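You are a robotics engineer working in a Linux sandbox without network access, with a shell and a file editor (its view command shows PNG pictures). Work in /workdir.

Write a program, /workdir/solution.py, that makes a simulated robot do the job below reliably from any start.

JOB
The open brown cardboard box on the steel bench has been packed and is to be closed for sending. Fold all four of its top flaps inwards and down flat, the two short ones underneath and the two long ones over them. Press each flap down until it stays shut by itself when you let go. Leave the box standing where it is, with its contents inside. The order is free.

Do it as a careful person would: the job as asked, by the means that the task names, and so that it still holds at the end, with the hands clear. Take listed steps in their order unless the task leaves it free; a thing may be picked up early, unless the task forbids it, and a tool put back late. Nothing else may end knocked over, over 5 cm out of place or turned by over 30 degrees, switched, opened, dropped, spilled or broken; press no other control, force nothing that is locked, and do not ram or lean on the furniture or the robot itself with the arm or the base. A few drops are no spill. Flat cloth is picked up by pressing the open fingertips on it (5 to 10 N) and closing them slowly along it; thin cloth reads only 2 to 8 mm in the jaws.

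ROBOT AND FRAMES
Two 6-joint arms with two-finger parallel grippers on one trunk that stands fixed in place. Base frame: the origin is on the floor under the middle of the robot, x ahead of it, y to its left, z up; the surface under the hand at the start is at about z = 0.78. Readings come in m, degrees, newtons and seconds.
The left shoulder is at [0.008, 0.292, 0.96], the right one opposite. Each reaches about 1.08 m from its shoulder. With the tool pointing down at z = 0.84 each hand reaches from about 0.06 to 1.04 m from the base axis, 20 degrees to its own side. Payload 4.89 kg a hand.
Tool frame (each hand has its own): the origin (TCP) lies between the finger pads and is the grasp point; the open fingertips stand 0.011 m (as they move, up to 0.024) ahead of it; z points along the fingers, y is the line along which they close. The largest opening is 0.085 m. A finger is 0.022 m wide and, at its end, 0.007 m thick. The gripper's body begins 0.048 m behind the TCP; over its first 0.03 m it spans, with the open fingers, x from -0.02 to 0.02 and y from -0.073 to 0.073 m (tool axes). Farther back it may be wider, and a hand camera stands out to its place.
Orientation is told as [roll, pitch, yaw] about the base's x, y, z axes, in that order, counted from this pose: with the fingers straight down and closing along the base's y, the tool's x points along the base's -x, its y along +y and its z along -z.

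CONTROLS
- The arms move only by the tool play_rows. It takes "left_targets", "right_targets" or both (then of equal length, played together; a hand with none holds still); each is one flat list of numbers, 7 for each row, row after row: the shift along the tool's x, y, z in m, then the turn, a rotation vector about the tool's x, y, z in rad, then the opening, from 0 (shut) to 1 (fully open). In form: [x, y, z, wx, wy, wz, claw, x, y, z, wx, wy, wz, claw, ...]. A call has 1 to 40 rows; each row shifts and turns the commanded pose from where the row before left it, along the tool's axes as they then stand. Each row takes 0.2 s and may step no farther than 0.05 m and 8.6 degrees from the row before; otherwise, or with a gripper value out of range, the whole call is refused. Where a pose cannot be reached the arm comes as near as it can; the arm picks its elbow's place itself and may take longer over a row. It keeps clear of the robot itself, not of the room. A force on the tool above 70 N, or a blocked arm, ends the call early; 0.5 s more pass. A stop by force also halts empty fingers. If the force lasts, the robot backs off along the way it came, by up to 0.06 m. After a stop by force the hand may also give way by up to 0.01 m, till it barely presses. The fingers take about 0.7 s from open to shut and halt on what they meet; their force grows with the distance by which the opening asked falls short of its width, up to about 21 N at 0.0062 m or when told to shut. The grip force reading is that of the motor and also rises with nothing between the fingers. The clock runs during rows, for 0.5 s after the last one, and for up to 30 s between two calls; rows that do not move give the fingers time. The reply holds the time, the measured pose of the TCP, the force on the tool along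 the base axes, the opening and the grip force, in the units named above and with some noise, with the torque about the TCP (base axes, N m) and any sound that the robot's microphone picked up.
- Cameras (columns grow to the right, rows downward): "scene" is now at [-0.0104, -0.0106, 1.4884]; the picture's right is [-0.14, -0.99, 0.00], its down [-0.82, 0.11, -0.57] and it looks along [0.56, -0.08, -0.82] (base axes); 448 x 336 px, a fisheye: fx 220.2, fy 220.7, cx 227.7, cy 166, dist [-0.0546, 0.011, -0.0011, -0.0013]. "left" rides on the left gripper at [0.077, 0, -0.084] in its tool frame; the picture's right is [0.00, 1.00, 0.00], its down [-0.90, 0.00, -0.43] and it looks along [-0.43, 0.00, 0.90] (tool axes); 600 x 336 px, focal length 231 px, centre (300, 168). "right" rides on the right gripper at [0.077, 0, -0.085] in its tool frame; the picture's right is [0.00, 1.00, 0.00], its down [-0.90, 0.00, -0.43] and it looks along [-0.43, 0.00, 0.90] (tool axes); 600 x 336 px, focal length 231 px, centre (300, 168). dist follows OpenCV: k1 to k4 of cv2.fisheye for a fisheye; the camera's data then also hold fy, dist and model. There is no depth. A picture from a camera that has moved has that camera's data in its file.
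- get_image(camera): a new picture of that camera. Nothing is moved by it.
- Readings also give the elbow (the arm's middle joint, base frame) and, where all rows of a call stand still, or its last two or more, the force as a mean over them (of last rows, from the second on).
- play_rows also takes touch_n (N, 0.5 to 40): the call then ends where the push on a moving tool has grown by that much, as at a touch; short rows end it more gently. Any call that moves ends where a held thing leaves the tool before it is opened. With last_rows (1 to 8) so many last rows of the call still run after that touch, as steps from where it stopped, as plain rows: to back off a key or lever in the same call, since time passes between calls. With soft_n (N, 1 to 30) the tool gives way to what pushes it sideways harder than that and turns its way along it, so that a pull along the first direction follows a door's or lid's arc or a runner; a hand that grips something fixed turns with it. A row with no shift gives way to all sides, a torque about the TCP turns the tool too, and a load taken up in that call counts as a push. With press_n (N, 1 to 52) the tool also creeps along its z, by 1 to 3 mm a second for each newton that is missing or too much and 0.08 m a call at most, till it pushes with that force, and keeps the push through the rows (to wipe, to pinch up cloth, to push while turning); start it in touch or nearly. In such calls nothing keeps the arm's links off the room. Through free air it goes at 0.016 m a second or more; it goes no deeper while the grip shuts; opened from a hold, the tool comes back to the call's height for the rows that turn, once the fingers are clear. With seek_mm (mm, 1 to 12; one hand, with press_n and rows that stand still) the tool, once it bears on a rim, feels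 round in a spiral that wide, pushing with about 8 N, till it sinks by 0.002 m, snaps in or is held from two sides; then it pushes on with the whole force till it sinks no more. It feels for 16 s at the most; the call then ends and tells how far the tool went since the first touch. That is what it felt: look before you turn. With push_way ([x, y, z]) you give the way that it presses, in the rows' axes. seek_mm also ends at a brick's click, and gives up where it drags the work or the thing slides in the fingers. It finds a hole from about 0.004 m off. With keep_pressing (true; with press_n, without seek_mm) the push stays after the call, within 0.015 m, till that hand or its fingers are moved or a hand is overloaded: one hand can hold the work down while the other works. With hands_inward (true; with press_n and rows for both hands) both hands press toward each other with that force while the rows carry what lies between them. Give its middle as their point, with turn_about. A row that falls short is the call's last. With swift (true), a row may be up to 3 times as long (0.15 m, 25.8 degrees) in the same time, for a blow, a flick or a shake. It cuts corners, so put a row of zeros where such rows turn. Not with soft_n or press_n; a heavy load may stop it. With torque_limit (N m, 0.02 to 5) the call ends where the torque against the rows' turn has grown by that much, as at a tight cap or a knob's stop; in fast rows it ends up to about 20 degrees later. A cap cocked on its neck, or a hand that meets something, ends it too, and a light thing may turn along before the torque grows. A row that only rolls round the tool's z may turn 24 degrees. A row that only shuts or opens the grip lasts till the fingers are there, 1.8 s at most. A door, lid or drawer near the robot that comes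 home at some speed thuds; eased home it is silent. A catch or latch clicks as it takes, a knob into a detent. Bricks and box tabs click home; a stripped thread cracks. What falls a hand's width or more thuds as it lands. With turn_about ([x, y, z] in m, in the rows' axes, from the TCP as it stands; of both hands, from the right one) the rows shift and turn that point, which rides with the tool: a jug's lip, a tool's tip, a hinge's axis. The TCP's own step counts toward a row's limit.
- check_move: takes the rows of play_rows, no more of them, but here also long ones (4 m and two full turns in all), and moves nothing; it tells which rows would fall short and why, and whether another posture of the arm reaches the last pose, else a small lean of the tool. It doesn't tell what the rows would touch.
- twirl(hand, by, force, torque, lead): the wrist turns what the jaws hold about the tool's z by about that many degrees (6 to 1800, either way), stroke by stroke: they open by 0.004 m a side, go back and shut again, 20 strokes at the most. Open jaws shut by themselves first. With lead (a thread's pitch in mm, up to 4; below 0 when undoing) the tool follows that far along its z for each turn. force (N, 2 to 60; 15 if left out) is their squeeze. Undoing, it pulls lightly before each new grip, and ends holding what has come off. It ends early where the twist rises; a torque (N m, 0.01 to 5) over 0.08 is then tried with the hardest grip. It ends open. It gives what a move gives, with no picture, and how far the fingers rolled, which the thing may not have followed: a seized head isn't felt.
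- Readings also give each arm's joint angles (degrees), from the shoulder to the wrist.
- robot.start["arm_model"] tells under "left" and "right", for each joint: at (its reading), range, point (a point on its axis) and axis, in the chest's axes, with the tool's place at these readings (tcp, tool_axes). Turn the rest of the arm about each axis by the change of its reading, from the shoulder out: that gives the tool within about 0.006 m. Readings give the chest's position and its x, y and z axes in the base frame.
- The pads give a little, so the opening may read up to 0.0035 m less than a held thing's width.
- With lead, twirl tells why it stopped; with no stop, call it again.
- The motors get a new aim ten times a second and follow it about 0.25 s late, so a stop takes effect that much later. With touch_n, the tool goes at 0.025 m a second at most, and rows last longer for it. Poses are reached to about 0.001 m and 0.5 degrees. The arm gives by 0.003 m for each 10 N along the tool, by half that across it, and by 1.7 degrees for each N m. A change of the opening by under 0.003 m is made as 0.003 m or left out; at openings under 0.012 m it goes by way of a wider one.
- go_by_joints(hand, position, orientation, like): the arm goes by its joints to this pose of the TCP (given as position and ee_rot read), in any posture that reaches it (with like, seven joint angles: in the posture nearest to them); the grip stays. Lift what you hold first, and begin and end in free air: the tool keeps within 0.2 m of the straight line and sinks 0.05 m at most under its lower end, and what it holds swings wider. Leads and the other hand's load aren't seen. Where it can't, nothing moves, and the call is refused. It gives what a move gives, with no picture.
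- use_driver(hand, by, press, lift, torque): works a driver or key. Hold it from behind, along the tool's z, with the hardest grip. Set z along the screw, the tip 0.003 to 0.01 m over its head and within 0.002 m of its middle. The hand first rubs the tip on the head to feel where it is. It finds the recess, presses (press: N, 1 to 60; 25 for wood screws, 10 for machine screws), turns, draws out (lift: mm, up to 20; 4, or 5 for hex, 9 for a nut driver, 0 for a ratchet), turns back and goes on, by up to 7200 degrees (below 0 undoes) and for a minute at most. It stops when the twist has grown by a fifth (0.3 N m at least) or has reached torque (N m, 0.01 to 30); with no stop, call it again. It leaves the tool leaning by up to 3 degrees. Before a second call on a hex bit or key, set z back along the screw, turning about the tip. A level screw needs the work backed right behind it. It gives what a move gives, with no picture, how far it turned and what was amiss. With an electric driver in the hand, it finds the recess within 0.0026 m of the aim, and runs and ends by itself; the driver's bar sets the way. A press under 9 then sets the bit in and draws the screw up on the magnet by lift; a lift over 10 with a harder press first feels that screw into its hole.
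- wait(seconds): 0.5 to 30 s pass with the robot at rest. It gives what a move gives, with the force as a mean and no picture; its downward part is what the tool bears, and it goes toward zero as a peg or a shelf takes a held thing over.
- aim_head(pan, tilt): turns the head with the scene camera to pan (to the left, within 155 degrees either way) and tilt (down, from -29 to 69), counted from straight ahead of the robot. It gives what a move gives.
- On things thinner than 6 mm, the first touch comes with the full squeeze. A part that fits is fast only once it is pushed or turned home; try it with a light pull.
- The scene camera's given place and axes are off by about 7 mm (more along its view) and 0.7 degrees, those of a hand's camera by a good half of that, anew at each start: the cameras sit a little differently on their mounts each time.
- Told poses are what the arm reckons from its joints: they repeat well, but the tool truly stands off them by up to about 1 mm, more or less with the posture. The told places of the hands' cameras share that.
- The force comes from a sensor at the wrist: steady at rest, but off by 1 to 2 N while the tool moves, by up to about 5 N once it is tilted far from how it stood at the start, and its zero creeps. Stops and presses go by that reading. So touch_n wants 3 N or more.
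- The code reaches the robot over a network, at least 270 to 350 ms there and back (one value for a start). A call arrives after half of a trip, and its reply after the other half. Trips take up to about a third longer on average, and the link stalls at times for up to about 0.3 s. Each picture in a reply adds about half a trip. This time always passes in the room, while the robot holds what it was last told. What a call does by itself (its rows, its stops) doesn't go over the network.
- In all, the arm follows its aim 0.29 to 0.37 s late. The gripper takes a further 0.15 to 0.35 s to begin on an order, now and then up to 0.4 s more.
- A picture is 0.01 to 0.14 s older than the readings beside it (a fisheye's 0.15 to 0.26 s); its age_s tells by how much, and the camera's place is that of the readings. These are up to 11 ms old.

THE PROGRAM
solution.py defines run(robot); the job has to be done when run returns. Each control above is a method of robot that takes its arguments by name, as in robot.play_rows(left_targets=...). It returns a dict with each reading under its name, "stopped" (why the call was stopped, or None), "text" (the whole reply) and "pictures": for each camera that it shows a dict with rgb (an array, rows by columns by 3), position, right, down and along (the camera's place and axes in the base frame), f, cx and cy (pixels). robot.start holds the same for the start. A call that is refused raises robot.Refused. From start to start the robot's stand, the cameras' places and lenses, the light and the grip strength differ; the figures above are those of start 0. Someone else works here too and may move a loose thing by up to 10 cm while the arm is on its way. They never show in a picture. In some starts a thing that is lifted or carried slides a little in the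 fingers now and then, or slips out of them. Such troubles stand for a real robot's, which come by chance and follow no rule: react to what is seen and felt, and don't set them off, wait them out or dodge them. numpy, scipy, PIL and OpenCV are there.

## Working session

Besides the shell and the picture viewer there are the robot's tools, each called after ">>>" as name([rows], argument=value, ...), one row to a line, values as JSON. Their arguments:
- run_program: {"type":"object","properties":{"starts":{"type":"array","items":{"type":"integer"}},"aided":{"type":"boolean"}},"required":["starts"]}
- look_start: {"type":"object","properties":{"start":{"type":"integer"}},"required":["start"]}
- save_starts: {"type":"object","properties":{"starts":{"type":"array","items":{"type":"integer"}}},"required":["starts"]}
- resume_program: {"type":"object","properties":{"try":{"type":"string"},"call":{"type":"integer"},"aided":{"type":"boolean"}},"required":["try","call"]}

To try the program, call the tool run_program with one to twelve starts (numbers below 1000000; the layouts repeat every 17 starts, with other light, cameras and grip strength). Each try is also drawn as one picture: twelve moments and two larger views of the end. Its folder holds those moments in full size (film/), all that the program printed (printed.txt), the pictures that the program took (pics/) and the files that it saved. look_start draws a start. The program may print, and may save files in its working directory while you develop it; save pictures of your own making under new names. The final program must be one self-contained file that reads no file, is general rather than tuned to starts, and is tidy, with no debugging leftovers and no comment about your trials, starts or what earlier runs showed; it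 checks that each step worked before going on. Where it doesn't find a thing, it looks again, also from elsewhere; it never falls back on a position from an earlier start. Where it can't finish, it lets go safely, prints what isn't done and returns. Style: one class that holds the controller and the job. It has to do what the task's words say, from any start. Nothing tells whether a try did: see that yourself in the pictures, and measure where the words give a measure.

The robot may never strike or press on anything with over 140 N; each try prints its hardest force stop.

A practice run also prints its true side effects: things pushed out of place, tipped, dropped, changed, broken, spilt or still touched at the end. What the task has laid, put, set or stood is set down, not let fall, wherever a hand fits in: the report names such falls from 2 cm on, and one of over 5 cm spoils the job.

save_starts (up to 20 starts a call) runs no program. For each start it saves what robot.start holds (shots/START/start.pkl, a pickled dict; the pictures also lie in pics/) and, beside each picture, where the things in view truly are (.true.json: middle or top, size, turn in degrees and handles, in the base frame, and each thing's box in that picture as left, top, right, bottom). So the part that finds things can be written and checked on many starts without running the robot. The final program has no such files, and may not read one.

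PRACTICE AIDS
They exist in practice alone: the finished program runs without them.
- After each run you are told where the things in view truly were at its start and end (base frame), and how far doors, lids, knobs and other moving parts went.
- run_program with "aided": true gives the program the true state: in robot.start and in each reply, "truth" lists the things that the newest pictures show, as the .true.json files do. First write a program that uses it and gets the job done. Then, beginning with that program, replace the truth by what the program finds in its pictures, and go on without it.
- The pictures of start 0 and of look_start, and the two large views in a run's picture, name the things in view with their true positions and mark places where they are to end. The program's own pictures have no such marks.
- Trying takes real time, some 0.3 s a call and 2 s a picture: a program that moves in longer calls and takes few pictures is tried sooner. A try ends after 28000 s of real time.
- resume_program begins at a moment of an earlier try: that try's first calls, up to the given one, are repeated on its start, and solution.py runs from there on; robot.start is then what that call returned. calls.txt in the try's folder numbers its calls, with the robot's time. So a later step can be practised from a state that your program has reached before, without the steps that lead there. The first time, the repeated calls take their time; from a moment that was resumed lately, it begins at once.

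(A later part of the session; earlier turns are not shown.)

>>> run_program(starts=[731001,731002,731003,731004,731005,731006,731007,731008,731009,731010,731011,731012])

```text
start 731001: the program ran to its end; ended at 149 s after 67 calls; force stops 0; side effects: none; picture: runs/025_start731001/film.png
truly, at the start (base frame, m): cardboard box left flap middle [0.229, -0.001, 1.099], turned to 7.1 degrees (shut -90.0, open 60.0); cardboard box right flap middle [0.618, 0.001, 1.107], turned to 5.5 degrees (shut -90.0, open 60.0); cardboard box back flap middle [0.424, 0.143, 1.108], turned to 5.3 degrees (shut -90.0, open 60.0); cardboard box front flap middle [0.425, -0.143, 1.108], turned to 5.0 degrees (shut -90.0, open 60.0); cardboard box middle [0.428, 0.0, 0.921], turned 0.0 degrees
truly, at the end (base frame, m): cardboard box left flap middle [0.308, 0.0, 1.033], turned to -90.0 degrees (shut -90.0, open 60.0); cardboard box back flap middle [0.426, 0.069, 1.04], turned to -90.0 degrees (shut -90.0, open 60.0); cardboard box front flap middle [0.426, -0.069, 1.04], turned to -90.0 degrees (shut -90.0, open 60.0)
truly, parts that move: cardboard box left flap turns from -90 (shut) to 60 (open) degrees: 7.1 at the start, -90 to 7.1 on the way, -90 at the end; cardboard box right flap turns from -90 (shut) to 60 (open) degrees: 5.5 at the start, -90 to 5.5 on the way, -90 at the end; cardboard box back flap turns from -90 (shut) to 60 (open) degrees: 5.3 at the start, -90 to 5.4 on the way, -90 at the end; cardboard box front flap turns from -90 (shut) to 60 (open) degrees: 5 at the start, -90 to 5.2 on the way, -90 at the end
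The box is closed: all four flaps lie flat, the short ones underneath.

start 731002: the program ran to its end; ended at 151 s after 67 calls; force stops 0; side effects: none; picture: runs/025_start731002/film.png
truly, at the start (base frame, m): cardboard box left flap middle [0.279, -0.001, 1.099], turned to 7.1 degrees (shut -90.0, open 60.0); cardboard box right flap middle [0.668, 0.001, 1.107], turned to 5.5 degrees (shut -90.0, open 60.0); cardboard box back flap middle [0.474, 0.143, 1.108], turned to 5.3 degrees (shut -90.0, open 60.0); cardboard box front flap middle [0.475, -0.143, 1.108], turned to 5.0 degrees (shut -90.0, open 60.0)
truly, at the end (base frame, m): cardboard box left flap middle [0.358, 0.0, 1.033], turned to -90.0 degrees (shut -90.0, open 60.0); cardboard box back flap middle [0.476, 0.069, 1.04], turned to -90.0 degrees (shut -90.0, open 60.0); cardboard box front flap middle [0.476, -0.069, 1.04], turned to -90.0 degrees (shut -90.0, open 60.0)
truly, parts that move: cardboard box left flap turns from -90 (shut) to 60 (open) degrees: 7.1 at the start, -90 to 7.1 on the way, -90 at the end; cardboard box right flap turns from -90 (shut) to 60 (open) degrees: 5.5 at the start, -90 to 5.5 on the way, -90 at the end; cardboard box back flap turns from -90 (shut) to 60 (open) degrees: 5.3 at the start, -90 to 5.5 on the way, -90 at the end; cardboard box front flap turns from -90 (shut) to 60 (open) degrees: 5 at the start, -90 to 5.1 on the way, -90 at the end
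The box is closed: all four flaps lie flat, the short ones underneath.

start 731003: the program ran to its end; ended at 156 s after 67 calls; force stops 0; side effects: none; picture: runs/025_start731003/film.png
truly, at the start (base frame, m): cardboard box left flap middle [0.279, 0.049, 1.099], turned to 7.1 degrees (shut -90.0, open 60.0); cardboard box right flap middle [0.668, 0.051, 1.107], turned to 5.5 degrees (shut -90.0, open 60.0); cardboard box back flap middle [0.474, 0.193, 1.108], turned to 5.3 degrees (shut -90.0, open 60.0); cardboard box front flap middle [0.475, -0.093, 1.108], turned to 5.0 degrees (shut -90.0, open 60.0)
truly, at the end (base frame, m): cardboard box left flap middle [0.357, 0.05, 1.033], turned to -90.0 degrees (shut -90.0, open 60.0); cardboard box back flap middle [0.476, 0.119, 1.04], turned to -90.0 degrees (shut -90.0, open 60.0); cardboard box front flap middle [0.476, -0.019, 1.04], turned to -90.0 degrees (shut -90.0, open 60.0)
truly, parts that move: cardboard box left flap turns from -90 (shut) to 60 (open) degrees: 7.1 at the start, -90 to 7.1 on the way, -90 at the end; cardboard box right flap turns from -90 (shut) to 60 (open) degrees: 5.5 at the start, -90 to 5.5 on the way, -90 at the end; cardboard box back flap turns from -90 (shut) to 60 (open) degrees: 5.3 at the start, -90 to 5.5 on the way, -90 at the end; cardboard box front flap turns from -90 (shut) to 60 (open) degrees: 5 at the start, -90 to 5.1 on the way, -90 at the end
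The box is closed: all four flaps lie flat, the short ones underneath.

start 731004: the program ran to its end; ended at 154 s after 67 calls; force stops 0; side effects: none; picture: runs/025_start731004/film.png
truly, at the start (base frame, m): cardboard box left flap middle [0.229, -0.001, 1.099], turned to 7.1 degrees (shut -90.0, open 60.0); cardboard box right flap middle [0.618, 0.001, 1.107], turned to 5.5 degrees (shut -90.0, open 60.0); cardboard box back flap middle [0.424, 0.143, 1.108], turned to 5.3 degrees (shut -90.0, open 60.0); cardboard box front flap middle [0.425, -0.143, 1.108], turned to 5.0 degrees (shut -90.0, open 60.0)
truly, at the end (base frame, m): cardboard box left flap middle [0.308, 0.0, 1.033], turned to -90.0 degrees (shut -90.0, open 60.0); cardboard box back flap middle [0.426, 0.069, 1.04], turned to -90.0 degrees (shut -90.0, open 60.0); cardboard box front flap middle [0.426, -0.069, 1.04], turned to -90.0 degrees (shut -90.0, open 60.0)
truly, parts that move: cardboard box left flap turns from -90 (shut) to 60 (open) degrees: 7.1 at the start, -90 to 7.1 on the way, -90 at the end; cardboard box right flap turns from -90 (shut) to 60 (open) degrees: 5.5 at the start, -90 to 5.5 on the way, -90 at the end; cardboard box back flap turns from -90 (shut) to 60 (open) degrees: 5.3 at the start, -90 to 5.4 on the way, -90 at the end; cardboard box front flap turns from -90 (shut) to 60 (open) degrees: 5 at the start, -90 to 5.2 on the way, -90 at the end
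The box is closed: all four flaps lie flat, the short ones underneath.

start 731005: the program ran to its end; ended at 153 s after 67 calls; force stops 0; side effects: none; picture: runs/025_start731005/film.png
truly, at the start (base frame, m): cardboard box left flap middle [0.279, -0.001, 1.099], turned to 7.1 degrees (shut -90.0, open 60.0); cardboard box right flap middle [0.668, 0.001, 1.107], turned to 5.5 degrees (shut -90.0, open 60.0); cardboard box back flap middle [0.474, 0.143, 1.108], turned to 5.3 degrees (shut -90.0, open 60.0); cardboard box front flap middle [0.475, -0.143, 1.108], turned to 5.0 degrees (shut -90.0, open 60.0); cardboard box middle [0.478, 0.0, 0.921], turned 0.0 degrees
truly, at the end (base frame, m): cardboard box left flap middle [0.357, 0.0, 1.033], turned to -90.0 degrees (shut -90.0, open 60.0); cardboard box back flap middle [0.476, 0.069, 1.04], turned to -90.0 degrees (shut -90.0, open 60.0); cardboard box front flap middle [0.476, -0.069, 1.04], turned to -90.0 degrees (shut -90.0, open 60.0)
truly, parts that move: cardboard box left flap turns from -90 (shut) to 60 (open) degrees: 7.1 at the start, -90 to 7.1 on the way, -90 at the end; cardboard box right flap turns from -90 (shut) to 60 (open) degrees: 5.5 at the start, -90 to 5.5 on the way, -90 at the end; cardboard box back flap turns from -90 (shut) to 60 (open) degrees: 5.3 at the start, -90 to 5.4 on the way, -90 at the end; cardboard box front flap turns from -90 (shut) to 60 (open) degrees: 5 at the start, -90 to 5.2 on the way, -90 at the end
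The box is closed: all four flaps lie flat, the short ones underneath.

start 731006: the program ran to its end; ended at 164 s after 67 calls; force stops 0; side effects: none; picture: runs/025_start731006/film.png
truly, at the start (base frame, m): cardboard box left flap middle [0.279, 0.049, 1.099], turned to 7.1 degrees (shut -90.0, open 60.0); cardboard box right flap middle [0.668, 0.051, 1.107], turned to 5.5 degrees (shut -90.0, open 60.0); cardboard box back flap middle [0.474, 0.193, 1.108], turned to 5.3 degrees (shut -90.0, open 60.0); cardboard box front flap middle [0.475, -0.093, 1.108], turned to 5.0 degrees (shut -90.0, open 60.0)
truly, at the end (base frame, m): cardboard box left flap middle [0.358, 0.05, 1.033], turned to -90.0 degrees (shut -90.0, open 60.0); cardboard box back flap middle [0.476, 0.119, 1.04], turned to -90.0 degrees (shut -90.0, open 60.0); cardboard box front flap middle [0.476, -0.019, 1.04], turned to -90.0 degrees (shut -90.0, open 60.0)
truly, parts that move: cardboard box left flap turns from -90 (shut) to 60 (open) degrees: 7.1 at the start, -90 to 7.1 on the way, -90 at the end; cardboard box right flap turns from -90 (shut) to 60 (open) degrees: 5.5 at the start, -90 to 5.5 on the way, -90 at the end; cardboard box back flap turns from -90 (shut) to 60 (open) degrees: 5.3 at the start, -90 to 5.5 on the way, -90 at the end; cardboard box front flap turns from -90 (shut) to 60 (open) degrees: 5 at the start, -90 to 5.1 on the way, -90 at the end
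The box is closed: all four flaps lie flat, the short ones underneath.

start 731007: the program ran to its end; ended at 153 s after 67 calls; force stops 0; side effects: none; picture: runs/025_start731007/film.png
truly, at the start (base frame, m): cardboard box left flap middle [0.229, -0.001, 1.099], turned to 7.1 degrees (shut -90.0, open 60.0); cardboard box right flap middle [0.618, 0.001, 1.107], turned to 5.5 degrees (shut -90.0, open 60.0); cardboard box back flap middle [0.424, 0.143, 1.108], turned to 5.3 degrees (shut -90.0, open 60.0); cardboard box front flap middle [0.425, -0.143, 1.108], turned to 5.0 degrees (shut -90.0, open 60.0); cardboard box middle [0.428, 0.0, 0.921], turned 0.0 degrees
truly, at the end (base frame, m): cardboard box left flap middle [0.308, 0.0, 1.033], turned to -90.0 degrees (shut -90.0, open 60.0); cardboard box back flap middle [0.426, 0.069, 1.04], turned to -90.0 degrees (shut -90.0, open 60.0); cardboard box front flap middle [0.426, -0.069, 1.04], turned to -90.0 degrees (shut -90.0, open 60.0)
truly, parts that move: cardboard box left flap turns from -90 (shut) to 60 (open) degrees: 7.1 at the start, -90 to 7.1 on the way, -90 at the end; cardboard box right flap turns from -90 (shut) to 60 (open) degrees: 5.5 at the start, -90 to 5.5 on the way, -90 at the end; cardboard box back flap turns from -90 (shut) to 60 (open) degrees: 5.3 at the start, -90 to 5.4 on the way, -90 at the end; cardboard box front flap turns from -90 (shut) to 60 (open) degrees: 5 at the start, -90 to 5.2 on the way, -90 at the end
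The box is closed: all four flaps lie flat, the short ones underneath.

start 731008: the program ran to its end; ended at 154 s after 67 calls; force stops 0; side effects: none; picture: runs/025_start731008/film.png
truly, at the start (base frame, m): cardboard box left flap middle [0.279, -0.001, 1.099], turned to 7.1 degrees (shut -90.0, open 60.0); cardboard box right flap middle [0.668, 0.001, 1.107], turned to 5.5 degrees (shut -90.0, open 60.0); cardboard box back flap middle [0.474, 0.144, 1.108], turned to 5.3 degrees (shut -90.0, open 60.0); cardboard box front flap middle [0.475, -0.143, 1.108], turned to 5.0 degrees (shut -90.0, open 60.0)
truly, at the end (base frame, m): cardboard box left flap middle [0.357, 0.0, 1.033], turned to -90.0 degrees (shut -90.0, open 60.0); cardboard box back flap middle [0.476, 0.069, 1.04], turned to -90.0 degrees (shut -90.0, open 60.0); cardboard box front flap middle [0.476, -0.069, 1.04], turned to -90.0 degrees (shut -90.0, open 60.0)
truly, parts that move: cardboard box left flap turns from -90 (shut) to 60 (open) degrees: 7.1 at the start, -90 to 7.1 on the way, -90 at the end; cardboard box right flap turns from -90 (shut) to 60 (open) degrees: 5.5 at the start, -90 to 5.5 on the way, -90 at the end; cardboard box back flap turns from -90 (shut) to 60 (open) degrees: 5.3 at the start, -90 to 5.4 on the way, -90 at the end; cardboard box front flap turns from -90 (shut) to 60 (open) degrees: 5 at the start, -90 to 5.2 on the way, -90 at the end
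The box is closed: all four flaps lie flat, the short ones underneath.

start 731009: the program ran to its end; ended at 154 s after 67 calls; force stops 0; side effects: none; picture: runs/025_start731009/film.png
truly, at the start (base frame, m): cardboard box left flap middle [0.279, 0.049, 1.099], turned to 7.1 degrees (shut -90.0, open 60.0); cardboard box right flap middle [0.668, 0.051, 1.107], turned to 5.5 degrees (shut -90.0, open 60.0); cardboard box back flap middle [0.474, 0.194, 1.108], turned to 5.3 degrees (shut -90.0, open 60.0); cardboard box front flap middle [0.475, -0.093, 1.108], turned to 5.0 degrees (shut -90.0, open 60.0)
truly, at the end (base frame, m): cardboard box left flap middle [0.358, 0.05, 1.033], turned to -90.0 degrees (shut -90.0, open 60.0); cardboard box back flap middle [0.476, 0.119, 1.04], turned to -90.0 degrees (shut -90.0, open 60.0); cardboard box front flap middle [0.476, -0.019, 1.04], turned to -90.0 degrees (shut -90.0, open 60.0)
truly, parts that move: cardboard box left flap turns from -90 (shut) to 60 (open) degrees: 7.1 at the start, -90 to 7.1 on the way, -90 at the end; cardboard box right flap turns from -90 (shut) to 60 (open) degrees: 5.5 at the start, -90 to 5.5 on the way, -90 at the end; cardboard box back flap turns from -90 (shut) to 60 (open) degrees: 5.3 at the start, -90 to 5.5 on the way, -90 at the end; cardboard box front flap turns from -90 (shut) to 60 (open) degrees: 5 at the start, -90 to 5.1 on the way, -90 at the end
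The box is closed: all four flaps lie flat, the short ones underneath.

start 731010: the program ran to its end; ended at 162 s after 67 calls; force stops 0; side effects: none; picture: runs/025_start731010/film.png
truly, at the start (base frame, m): cardboard box left flap middle [0.229, -0.001, 1.099], turned to 7.1 degrees (shut -90.0, open 60.0); cardboard box right flap middle [0.618, 0.001, 1.107], turned to 5.5 degrees (shut -90.0, open 60.0); cardboard box back flap middle [0.424, 0.143, 1.108], turned to 5.3 degrees (shut -90.0, open 60.0); cardboard box front flap middle [0.425, -0.143, 1.108], turned to 5.0 degrees (shut -90.0, open 60.0); cardboard box middle [0.428, 0.0, 0.921], turned 0.0 degrees
truly, at the end (base frame, m): cardboard box left flap middle [0.307, 0.0, 1.033], turned to -90.0 degrees (shut -90.0, open 60.0); cardboard box back flap middle [0.426, 0.069, 1.04], turned to -90.0 degrees (shut -90.0, open 60.0); cardboard box front flap middle [0.426, -0.069, 1.04], turned to -90.0 degrees (shut -90.0, open 60.0)
truly, parts that move: cardboard box left flap turns from -90 (shut) to 60 (open) degrees: 7.1 at the start, -90 to 7.1 on the way, -90 at the end; cardboard box right flap turns from -90 (shut) to 60 (open) degrees: 5.5 at the start, -90 to 5.5 on the way, -90 at the end; cardboard box back flap turns from -90 (shut) to 60 (open) degrees: 5.3 at the start, -90 to 5.4 on the way, -90 at the end; cardboard box front flap turns from -90 (shut) to 60 (open) degrees: 5 at the start, -90 to 5.2 on the way, -90 at the end
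The box is closed: all four flaps lie flat, the short ones underneath.

start 731011: the program ran to its end; ended at 147 s after 67 calls; force stops 0; side effects: none; picture: runs/025_start731011/film.png
truly, at the start (base frame, m): cardboard box left flap middle [0.279, -0.001, 1.099], turned to 7.1 degrees (shut -90.0, open 60.0); cardboard box right flap middle [0.668, 0.001, 1.107], turned to 5.5 degrees (shut -90.0, open 60.0); cardboard box back flap middle [0.474, 0.144, 1.108], turned to 5.3 degrees (shut -90.0, open 60.0); cardboard box front flap middle [0.475, -0.143, 1.108], turned to 5.0 degrees (shut -90.0, open 60.0); cardboard box middle [0.478, 0.0, 0.921], turned 0.0 degrees
truly, at the end (base frame, m): cardboard box left flap middle [0.358, 0.0, 1.033], turned to -90.0 degrees (shut -90.0, open 60.0); cardboard box back flap middle [0.476, 0.069, 1.04], turned to -90.0 degrees (shut -90.0, open 60.0); cardboard box front flap middle [0.476, -0.069, 1.04], turned to -90.0 degrees (shut -90.0, open 60.0)
truly, parts that move: cardboard box left flap turns from -90 (shut) to 60 (open) degrees: 7.1 at the start, -90 to 7.1 on the way, -90 at the end; cardboard box right flap turns from -90 (shut) to 60 (open) degrees: 5.5 at the start, -90 to 5.5 on the way, -90 at the end; cardboard box back flap turns from -90 (shut) to 60 (open) degrees: 5.3 at the start, -90 to 5.4 on the way, -90 at the end; cardboard box front flap turns from -90 (shut) to 60 (open) degrees: 5 at the start, -90 to 5.2 on the way, -90 at the end
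The box is closed: all four flaps lie flat, the short ones underneath.

start 731012: the program ran to its end; ended at 156 s after 67 calls; force stops 0; side effects: none; picture: runs/025_start731012/film.png
truly, at the start (base frame, m): cardboard box left flap middle [0.279, 0.049, 1.099], turned to 7.1 degrees (shut -90.0, open 60.0); cardboard box right flap middle [0.668, 0.051, 1.107], turned to 5.5 degrees (shut -90.0, open 60.0); cardboard box back flap middle [0.474, 0.193, 1.108], turned to 5.3 degrees (shut -90.0, open 60.0); cardboard box front flap middle [0.475, -0.093, 1.108], turned to 5.0 degrees (shut -90.0, open 60.0)
truly, at the end (base frame, m): cardboard box left flap middle [0.357, 0.05, 1.033], turned to -90.0 degrees (shut -90.0, open 60.0); cardboard box back flap middle [0.476, 0.119, 1.04], turned to -90.0 degrees (shut -90.0, open 60.0); cardboard box front flap middle [0.476, -0.019, 1.04], turned to -90.0 degrees (shut -90.0, open 60.0)
truly, parts that move: cardboard box left flap turns from -90 (shut) to 60 (open) degrees: 7.1 at the start, -90 to 7.1 on the way, -90 at the end; cardboard box right flap turns from -90 (shut) to 60 (open) degrees: 5.5 at the start, -90 to 5.5 on the way, -90 at the end; cardboard box back flap turns from -90 (shut) to 60 (open) degrees: 5.3 at the start, -90 to 5.4 on the way, -90 at the end; cardboard box front flap turns from -90 (shut) to 60 (open) degrees: 5 at the start, -90 to 5.2 on the way, -90 at the end
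The box is closed: all four flaps lie flat, the short ones underneath.
```

```bash
cd /workdir && python3 - <<'EOF'
import glob,numpy as np,cv2
from PIL import Image
tiles=[]
for run in sorted(glob.glob('runs/025_*')):
    f=sorted(glob.glob(run+'/pics/*_scene.png'))[-1]
    im=np.array(Image.open(f).convert('RGB')); cv2.putText(im,run.split('start')[1],(150,22),0,0.7,(255,0,0),2); tiles.append(im)
Image.fromarray(np.vstack([np.hstack(tiles[i:i+4]) for i in (0,4,8)])).save('ends_b.png')
EOF
md5sum main.py solution.py runs/025_start731012/solution.py; grep -nE "open\(|truth|pickle|imwrite|\.save|import |^class |^def |print\(" solution.py; python3 -m pyflakes solution.py 2>&1 | head; awk 'length>120' solution.py | wc -l; grep -l -i -E "thud|crack" runs/025_*/calls.txt runs/025_*/printed.txt | wc -l; sed -n 1,25p runs/025_start731012/calls.txt | cut -c1-200
```

```text
67a916f26f6b9fd7ff12f568eaf5c766  main.py
67a916f26f6b9fd7ff12f568eaf5c766  solution.py
67a916f26f6b9fd7ff12f568eaf5c766  runs/025_start731012/solution.py
9:import cv2
10:import numpy as np
11:from scipy.ndimage import map_coordinates
12:from scipy.optimize import least_squares
13:from scipy.spatial.transform import Rotation
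46:class BoxCloser:
62:            print("The box is closed: all four flaps lie flat, the short ones underneath.")
64:            print(f"Stopped: {trouble}. Not done: {self.what_is_open()}.")
88:    def what_is_open(self):
502:def run(robot):
python3.13: No module named pyflakes
0
0
1 1.4 s aim_head
2 1.8 s get_image
3 5.6 s play_rows
4 6.0 s get_image
5 6.5 s get_image
6 7.1 s get_image
7 9.9 s check_move
8 14.0 s play_rows
9 14.3 s get_image
10 14.9 s get_image
11 19.5 s play_rows
12 19.8 s get_image
13 20.4 s get_image
14 29.9 s play_rows
15 36.6 s play_rows
16 38.7 s play_rows
17 41.5 s play_rows
18 45.3 s play_rows
19 45.6 s get_image
20 46.1 s get_image
21 46.6 s get_image
22 47.7 s check_move
23 48.1 s check_move
24 52.0 s play_rows
25 52.3 s get_image
```

View /workdir/ends_b.png

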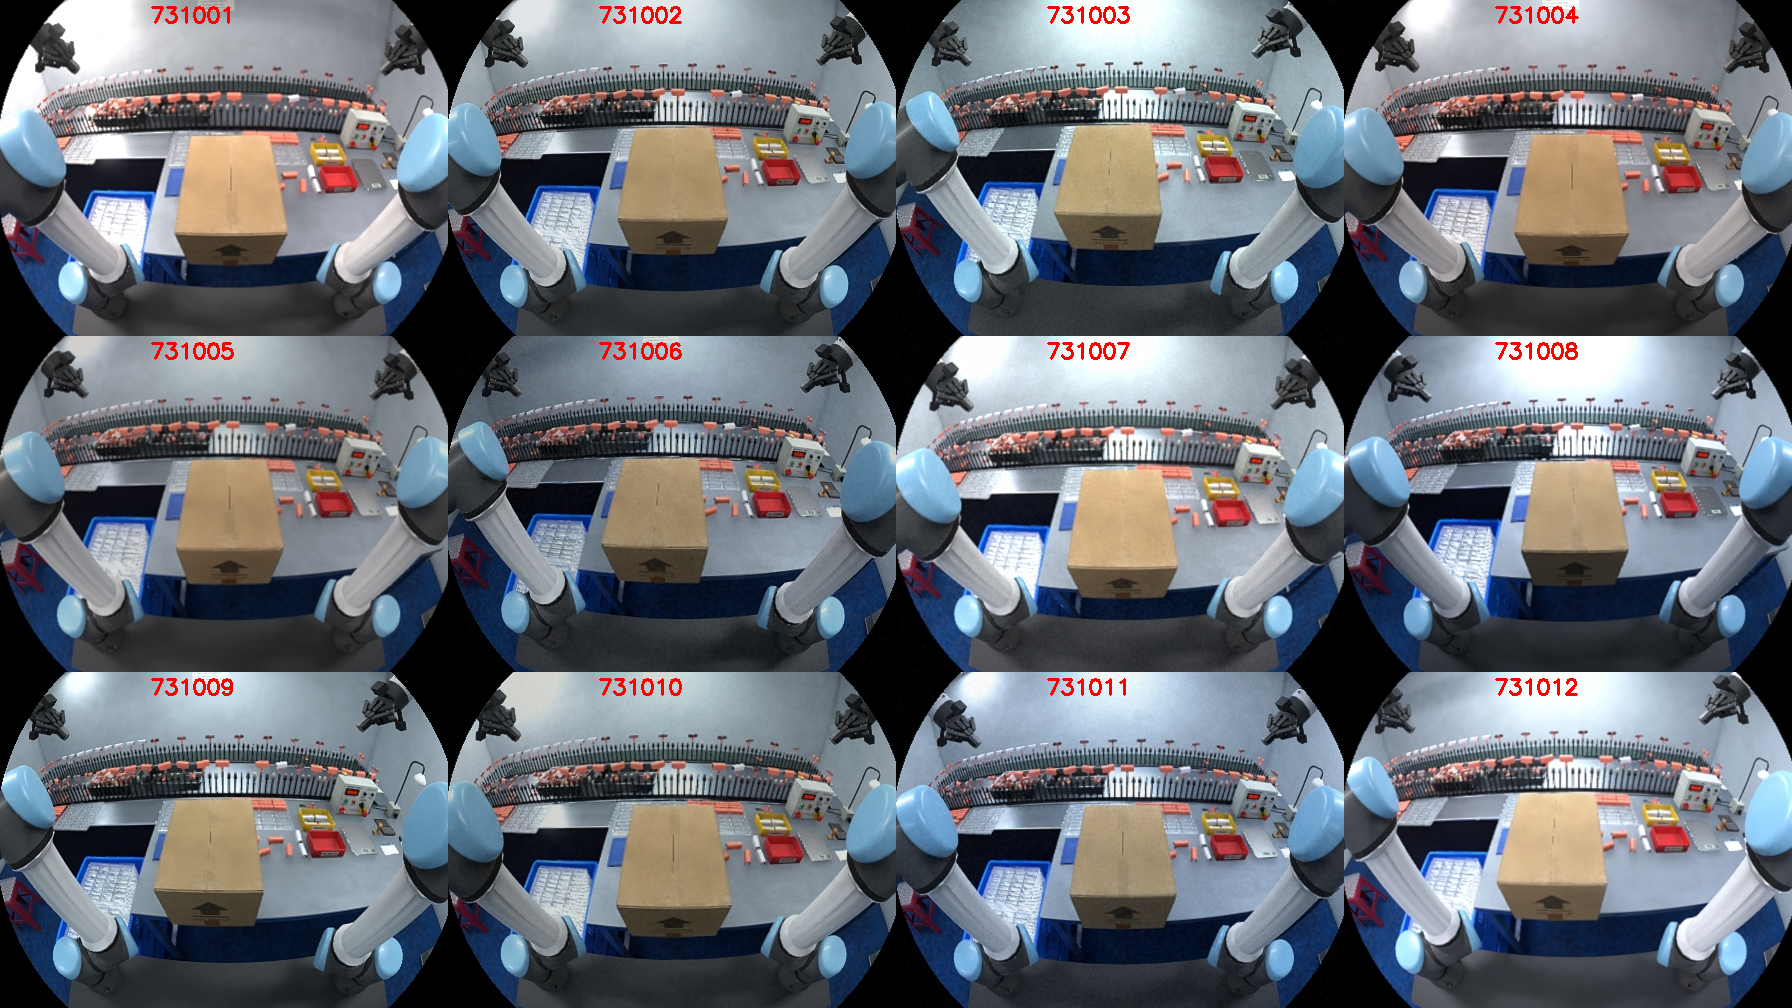

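View /workdir/runs/025_start731012/film.png

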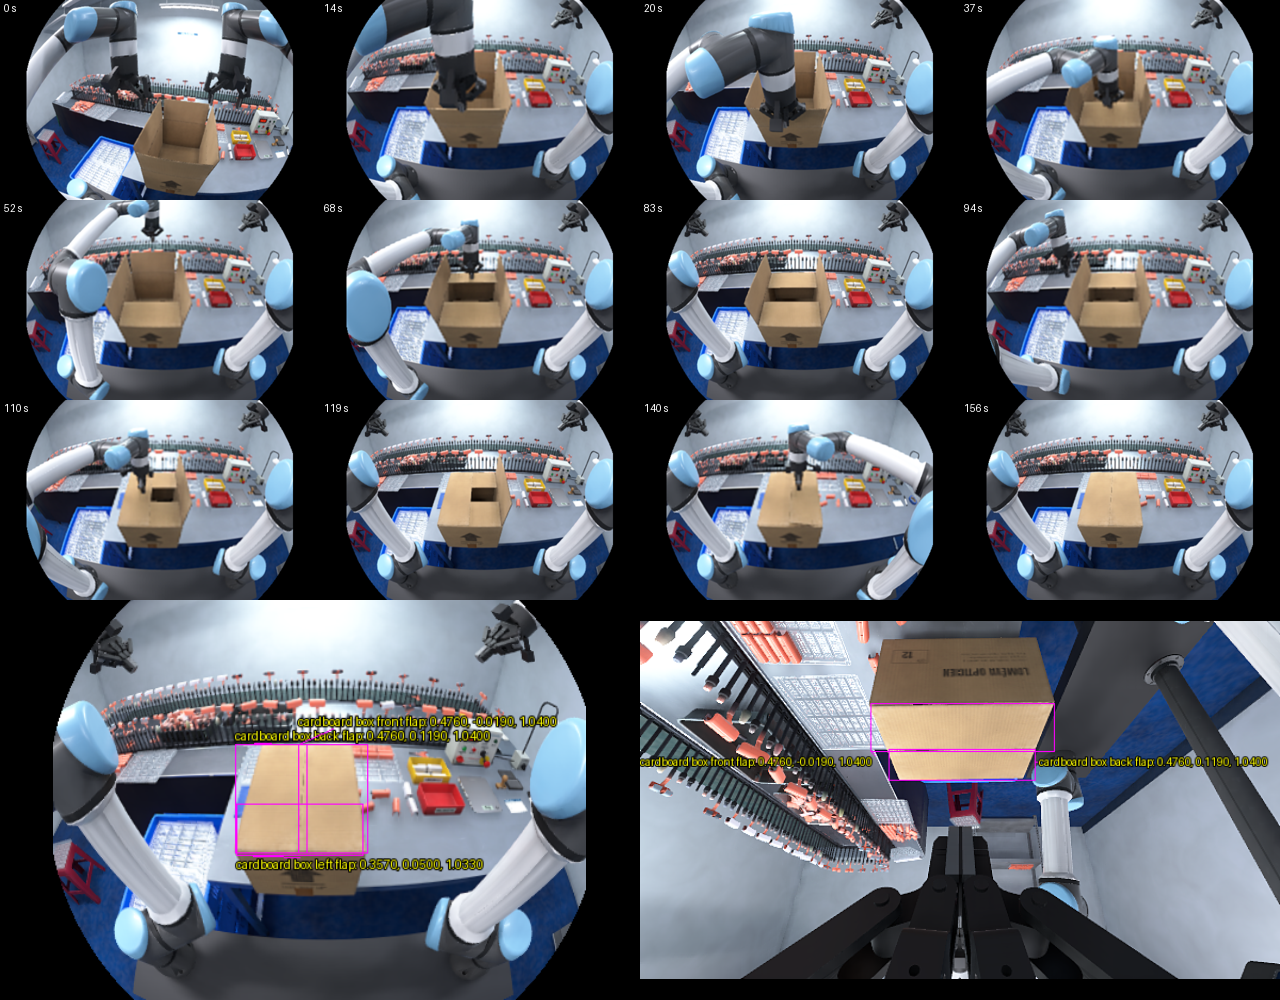

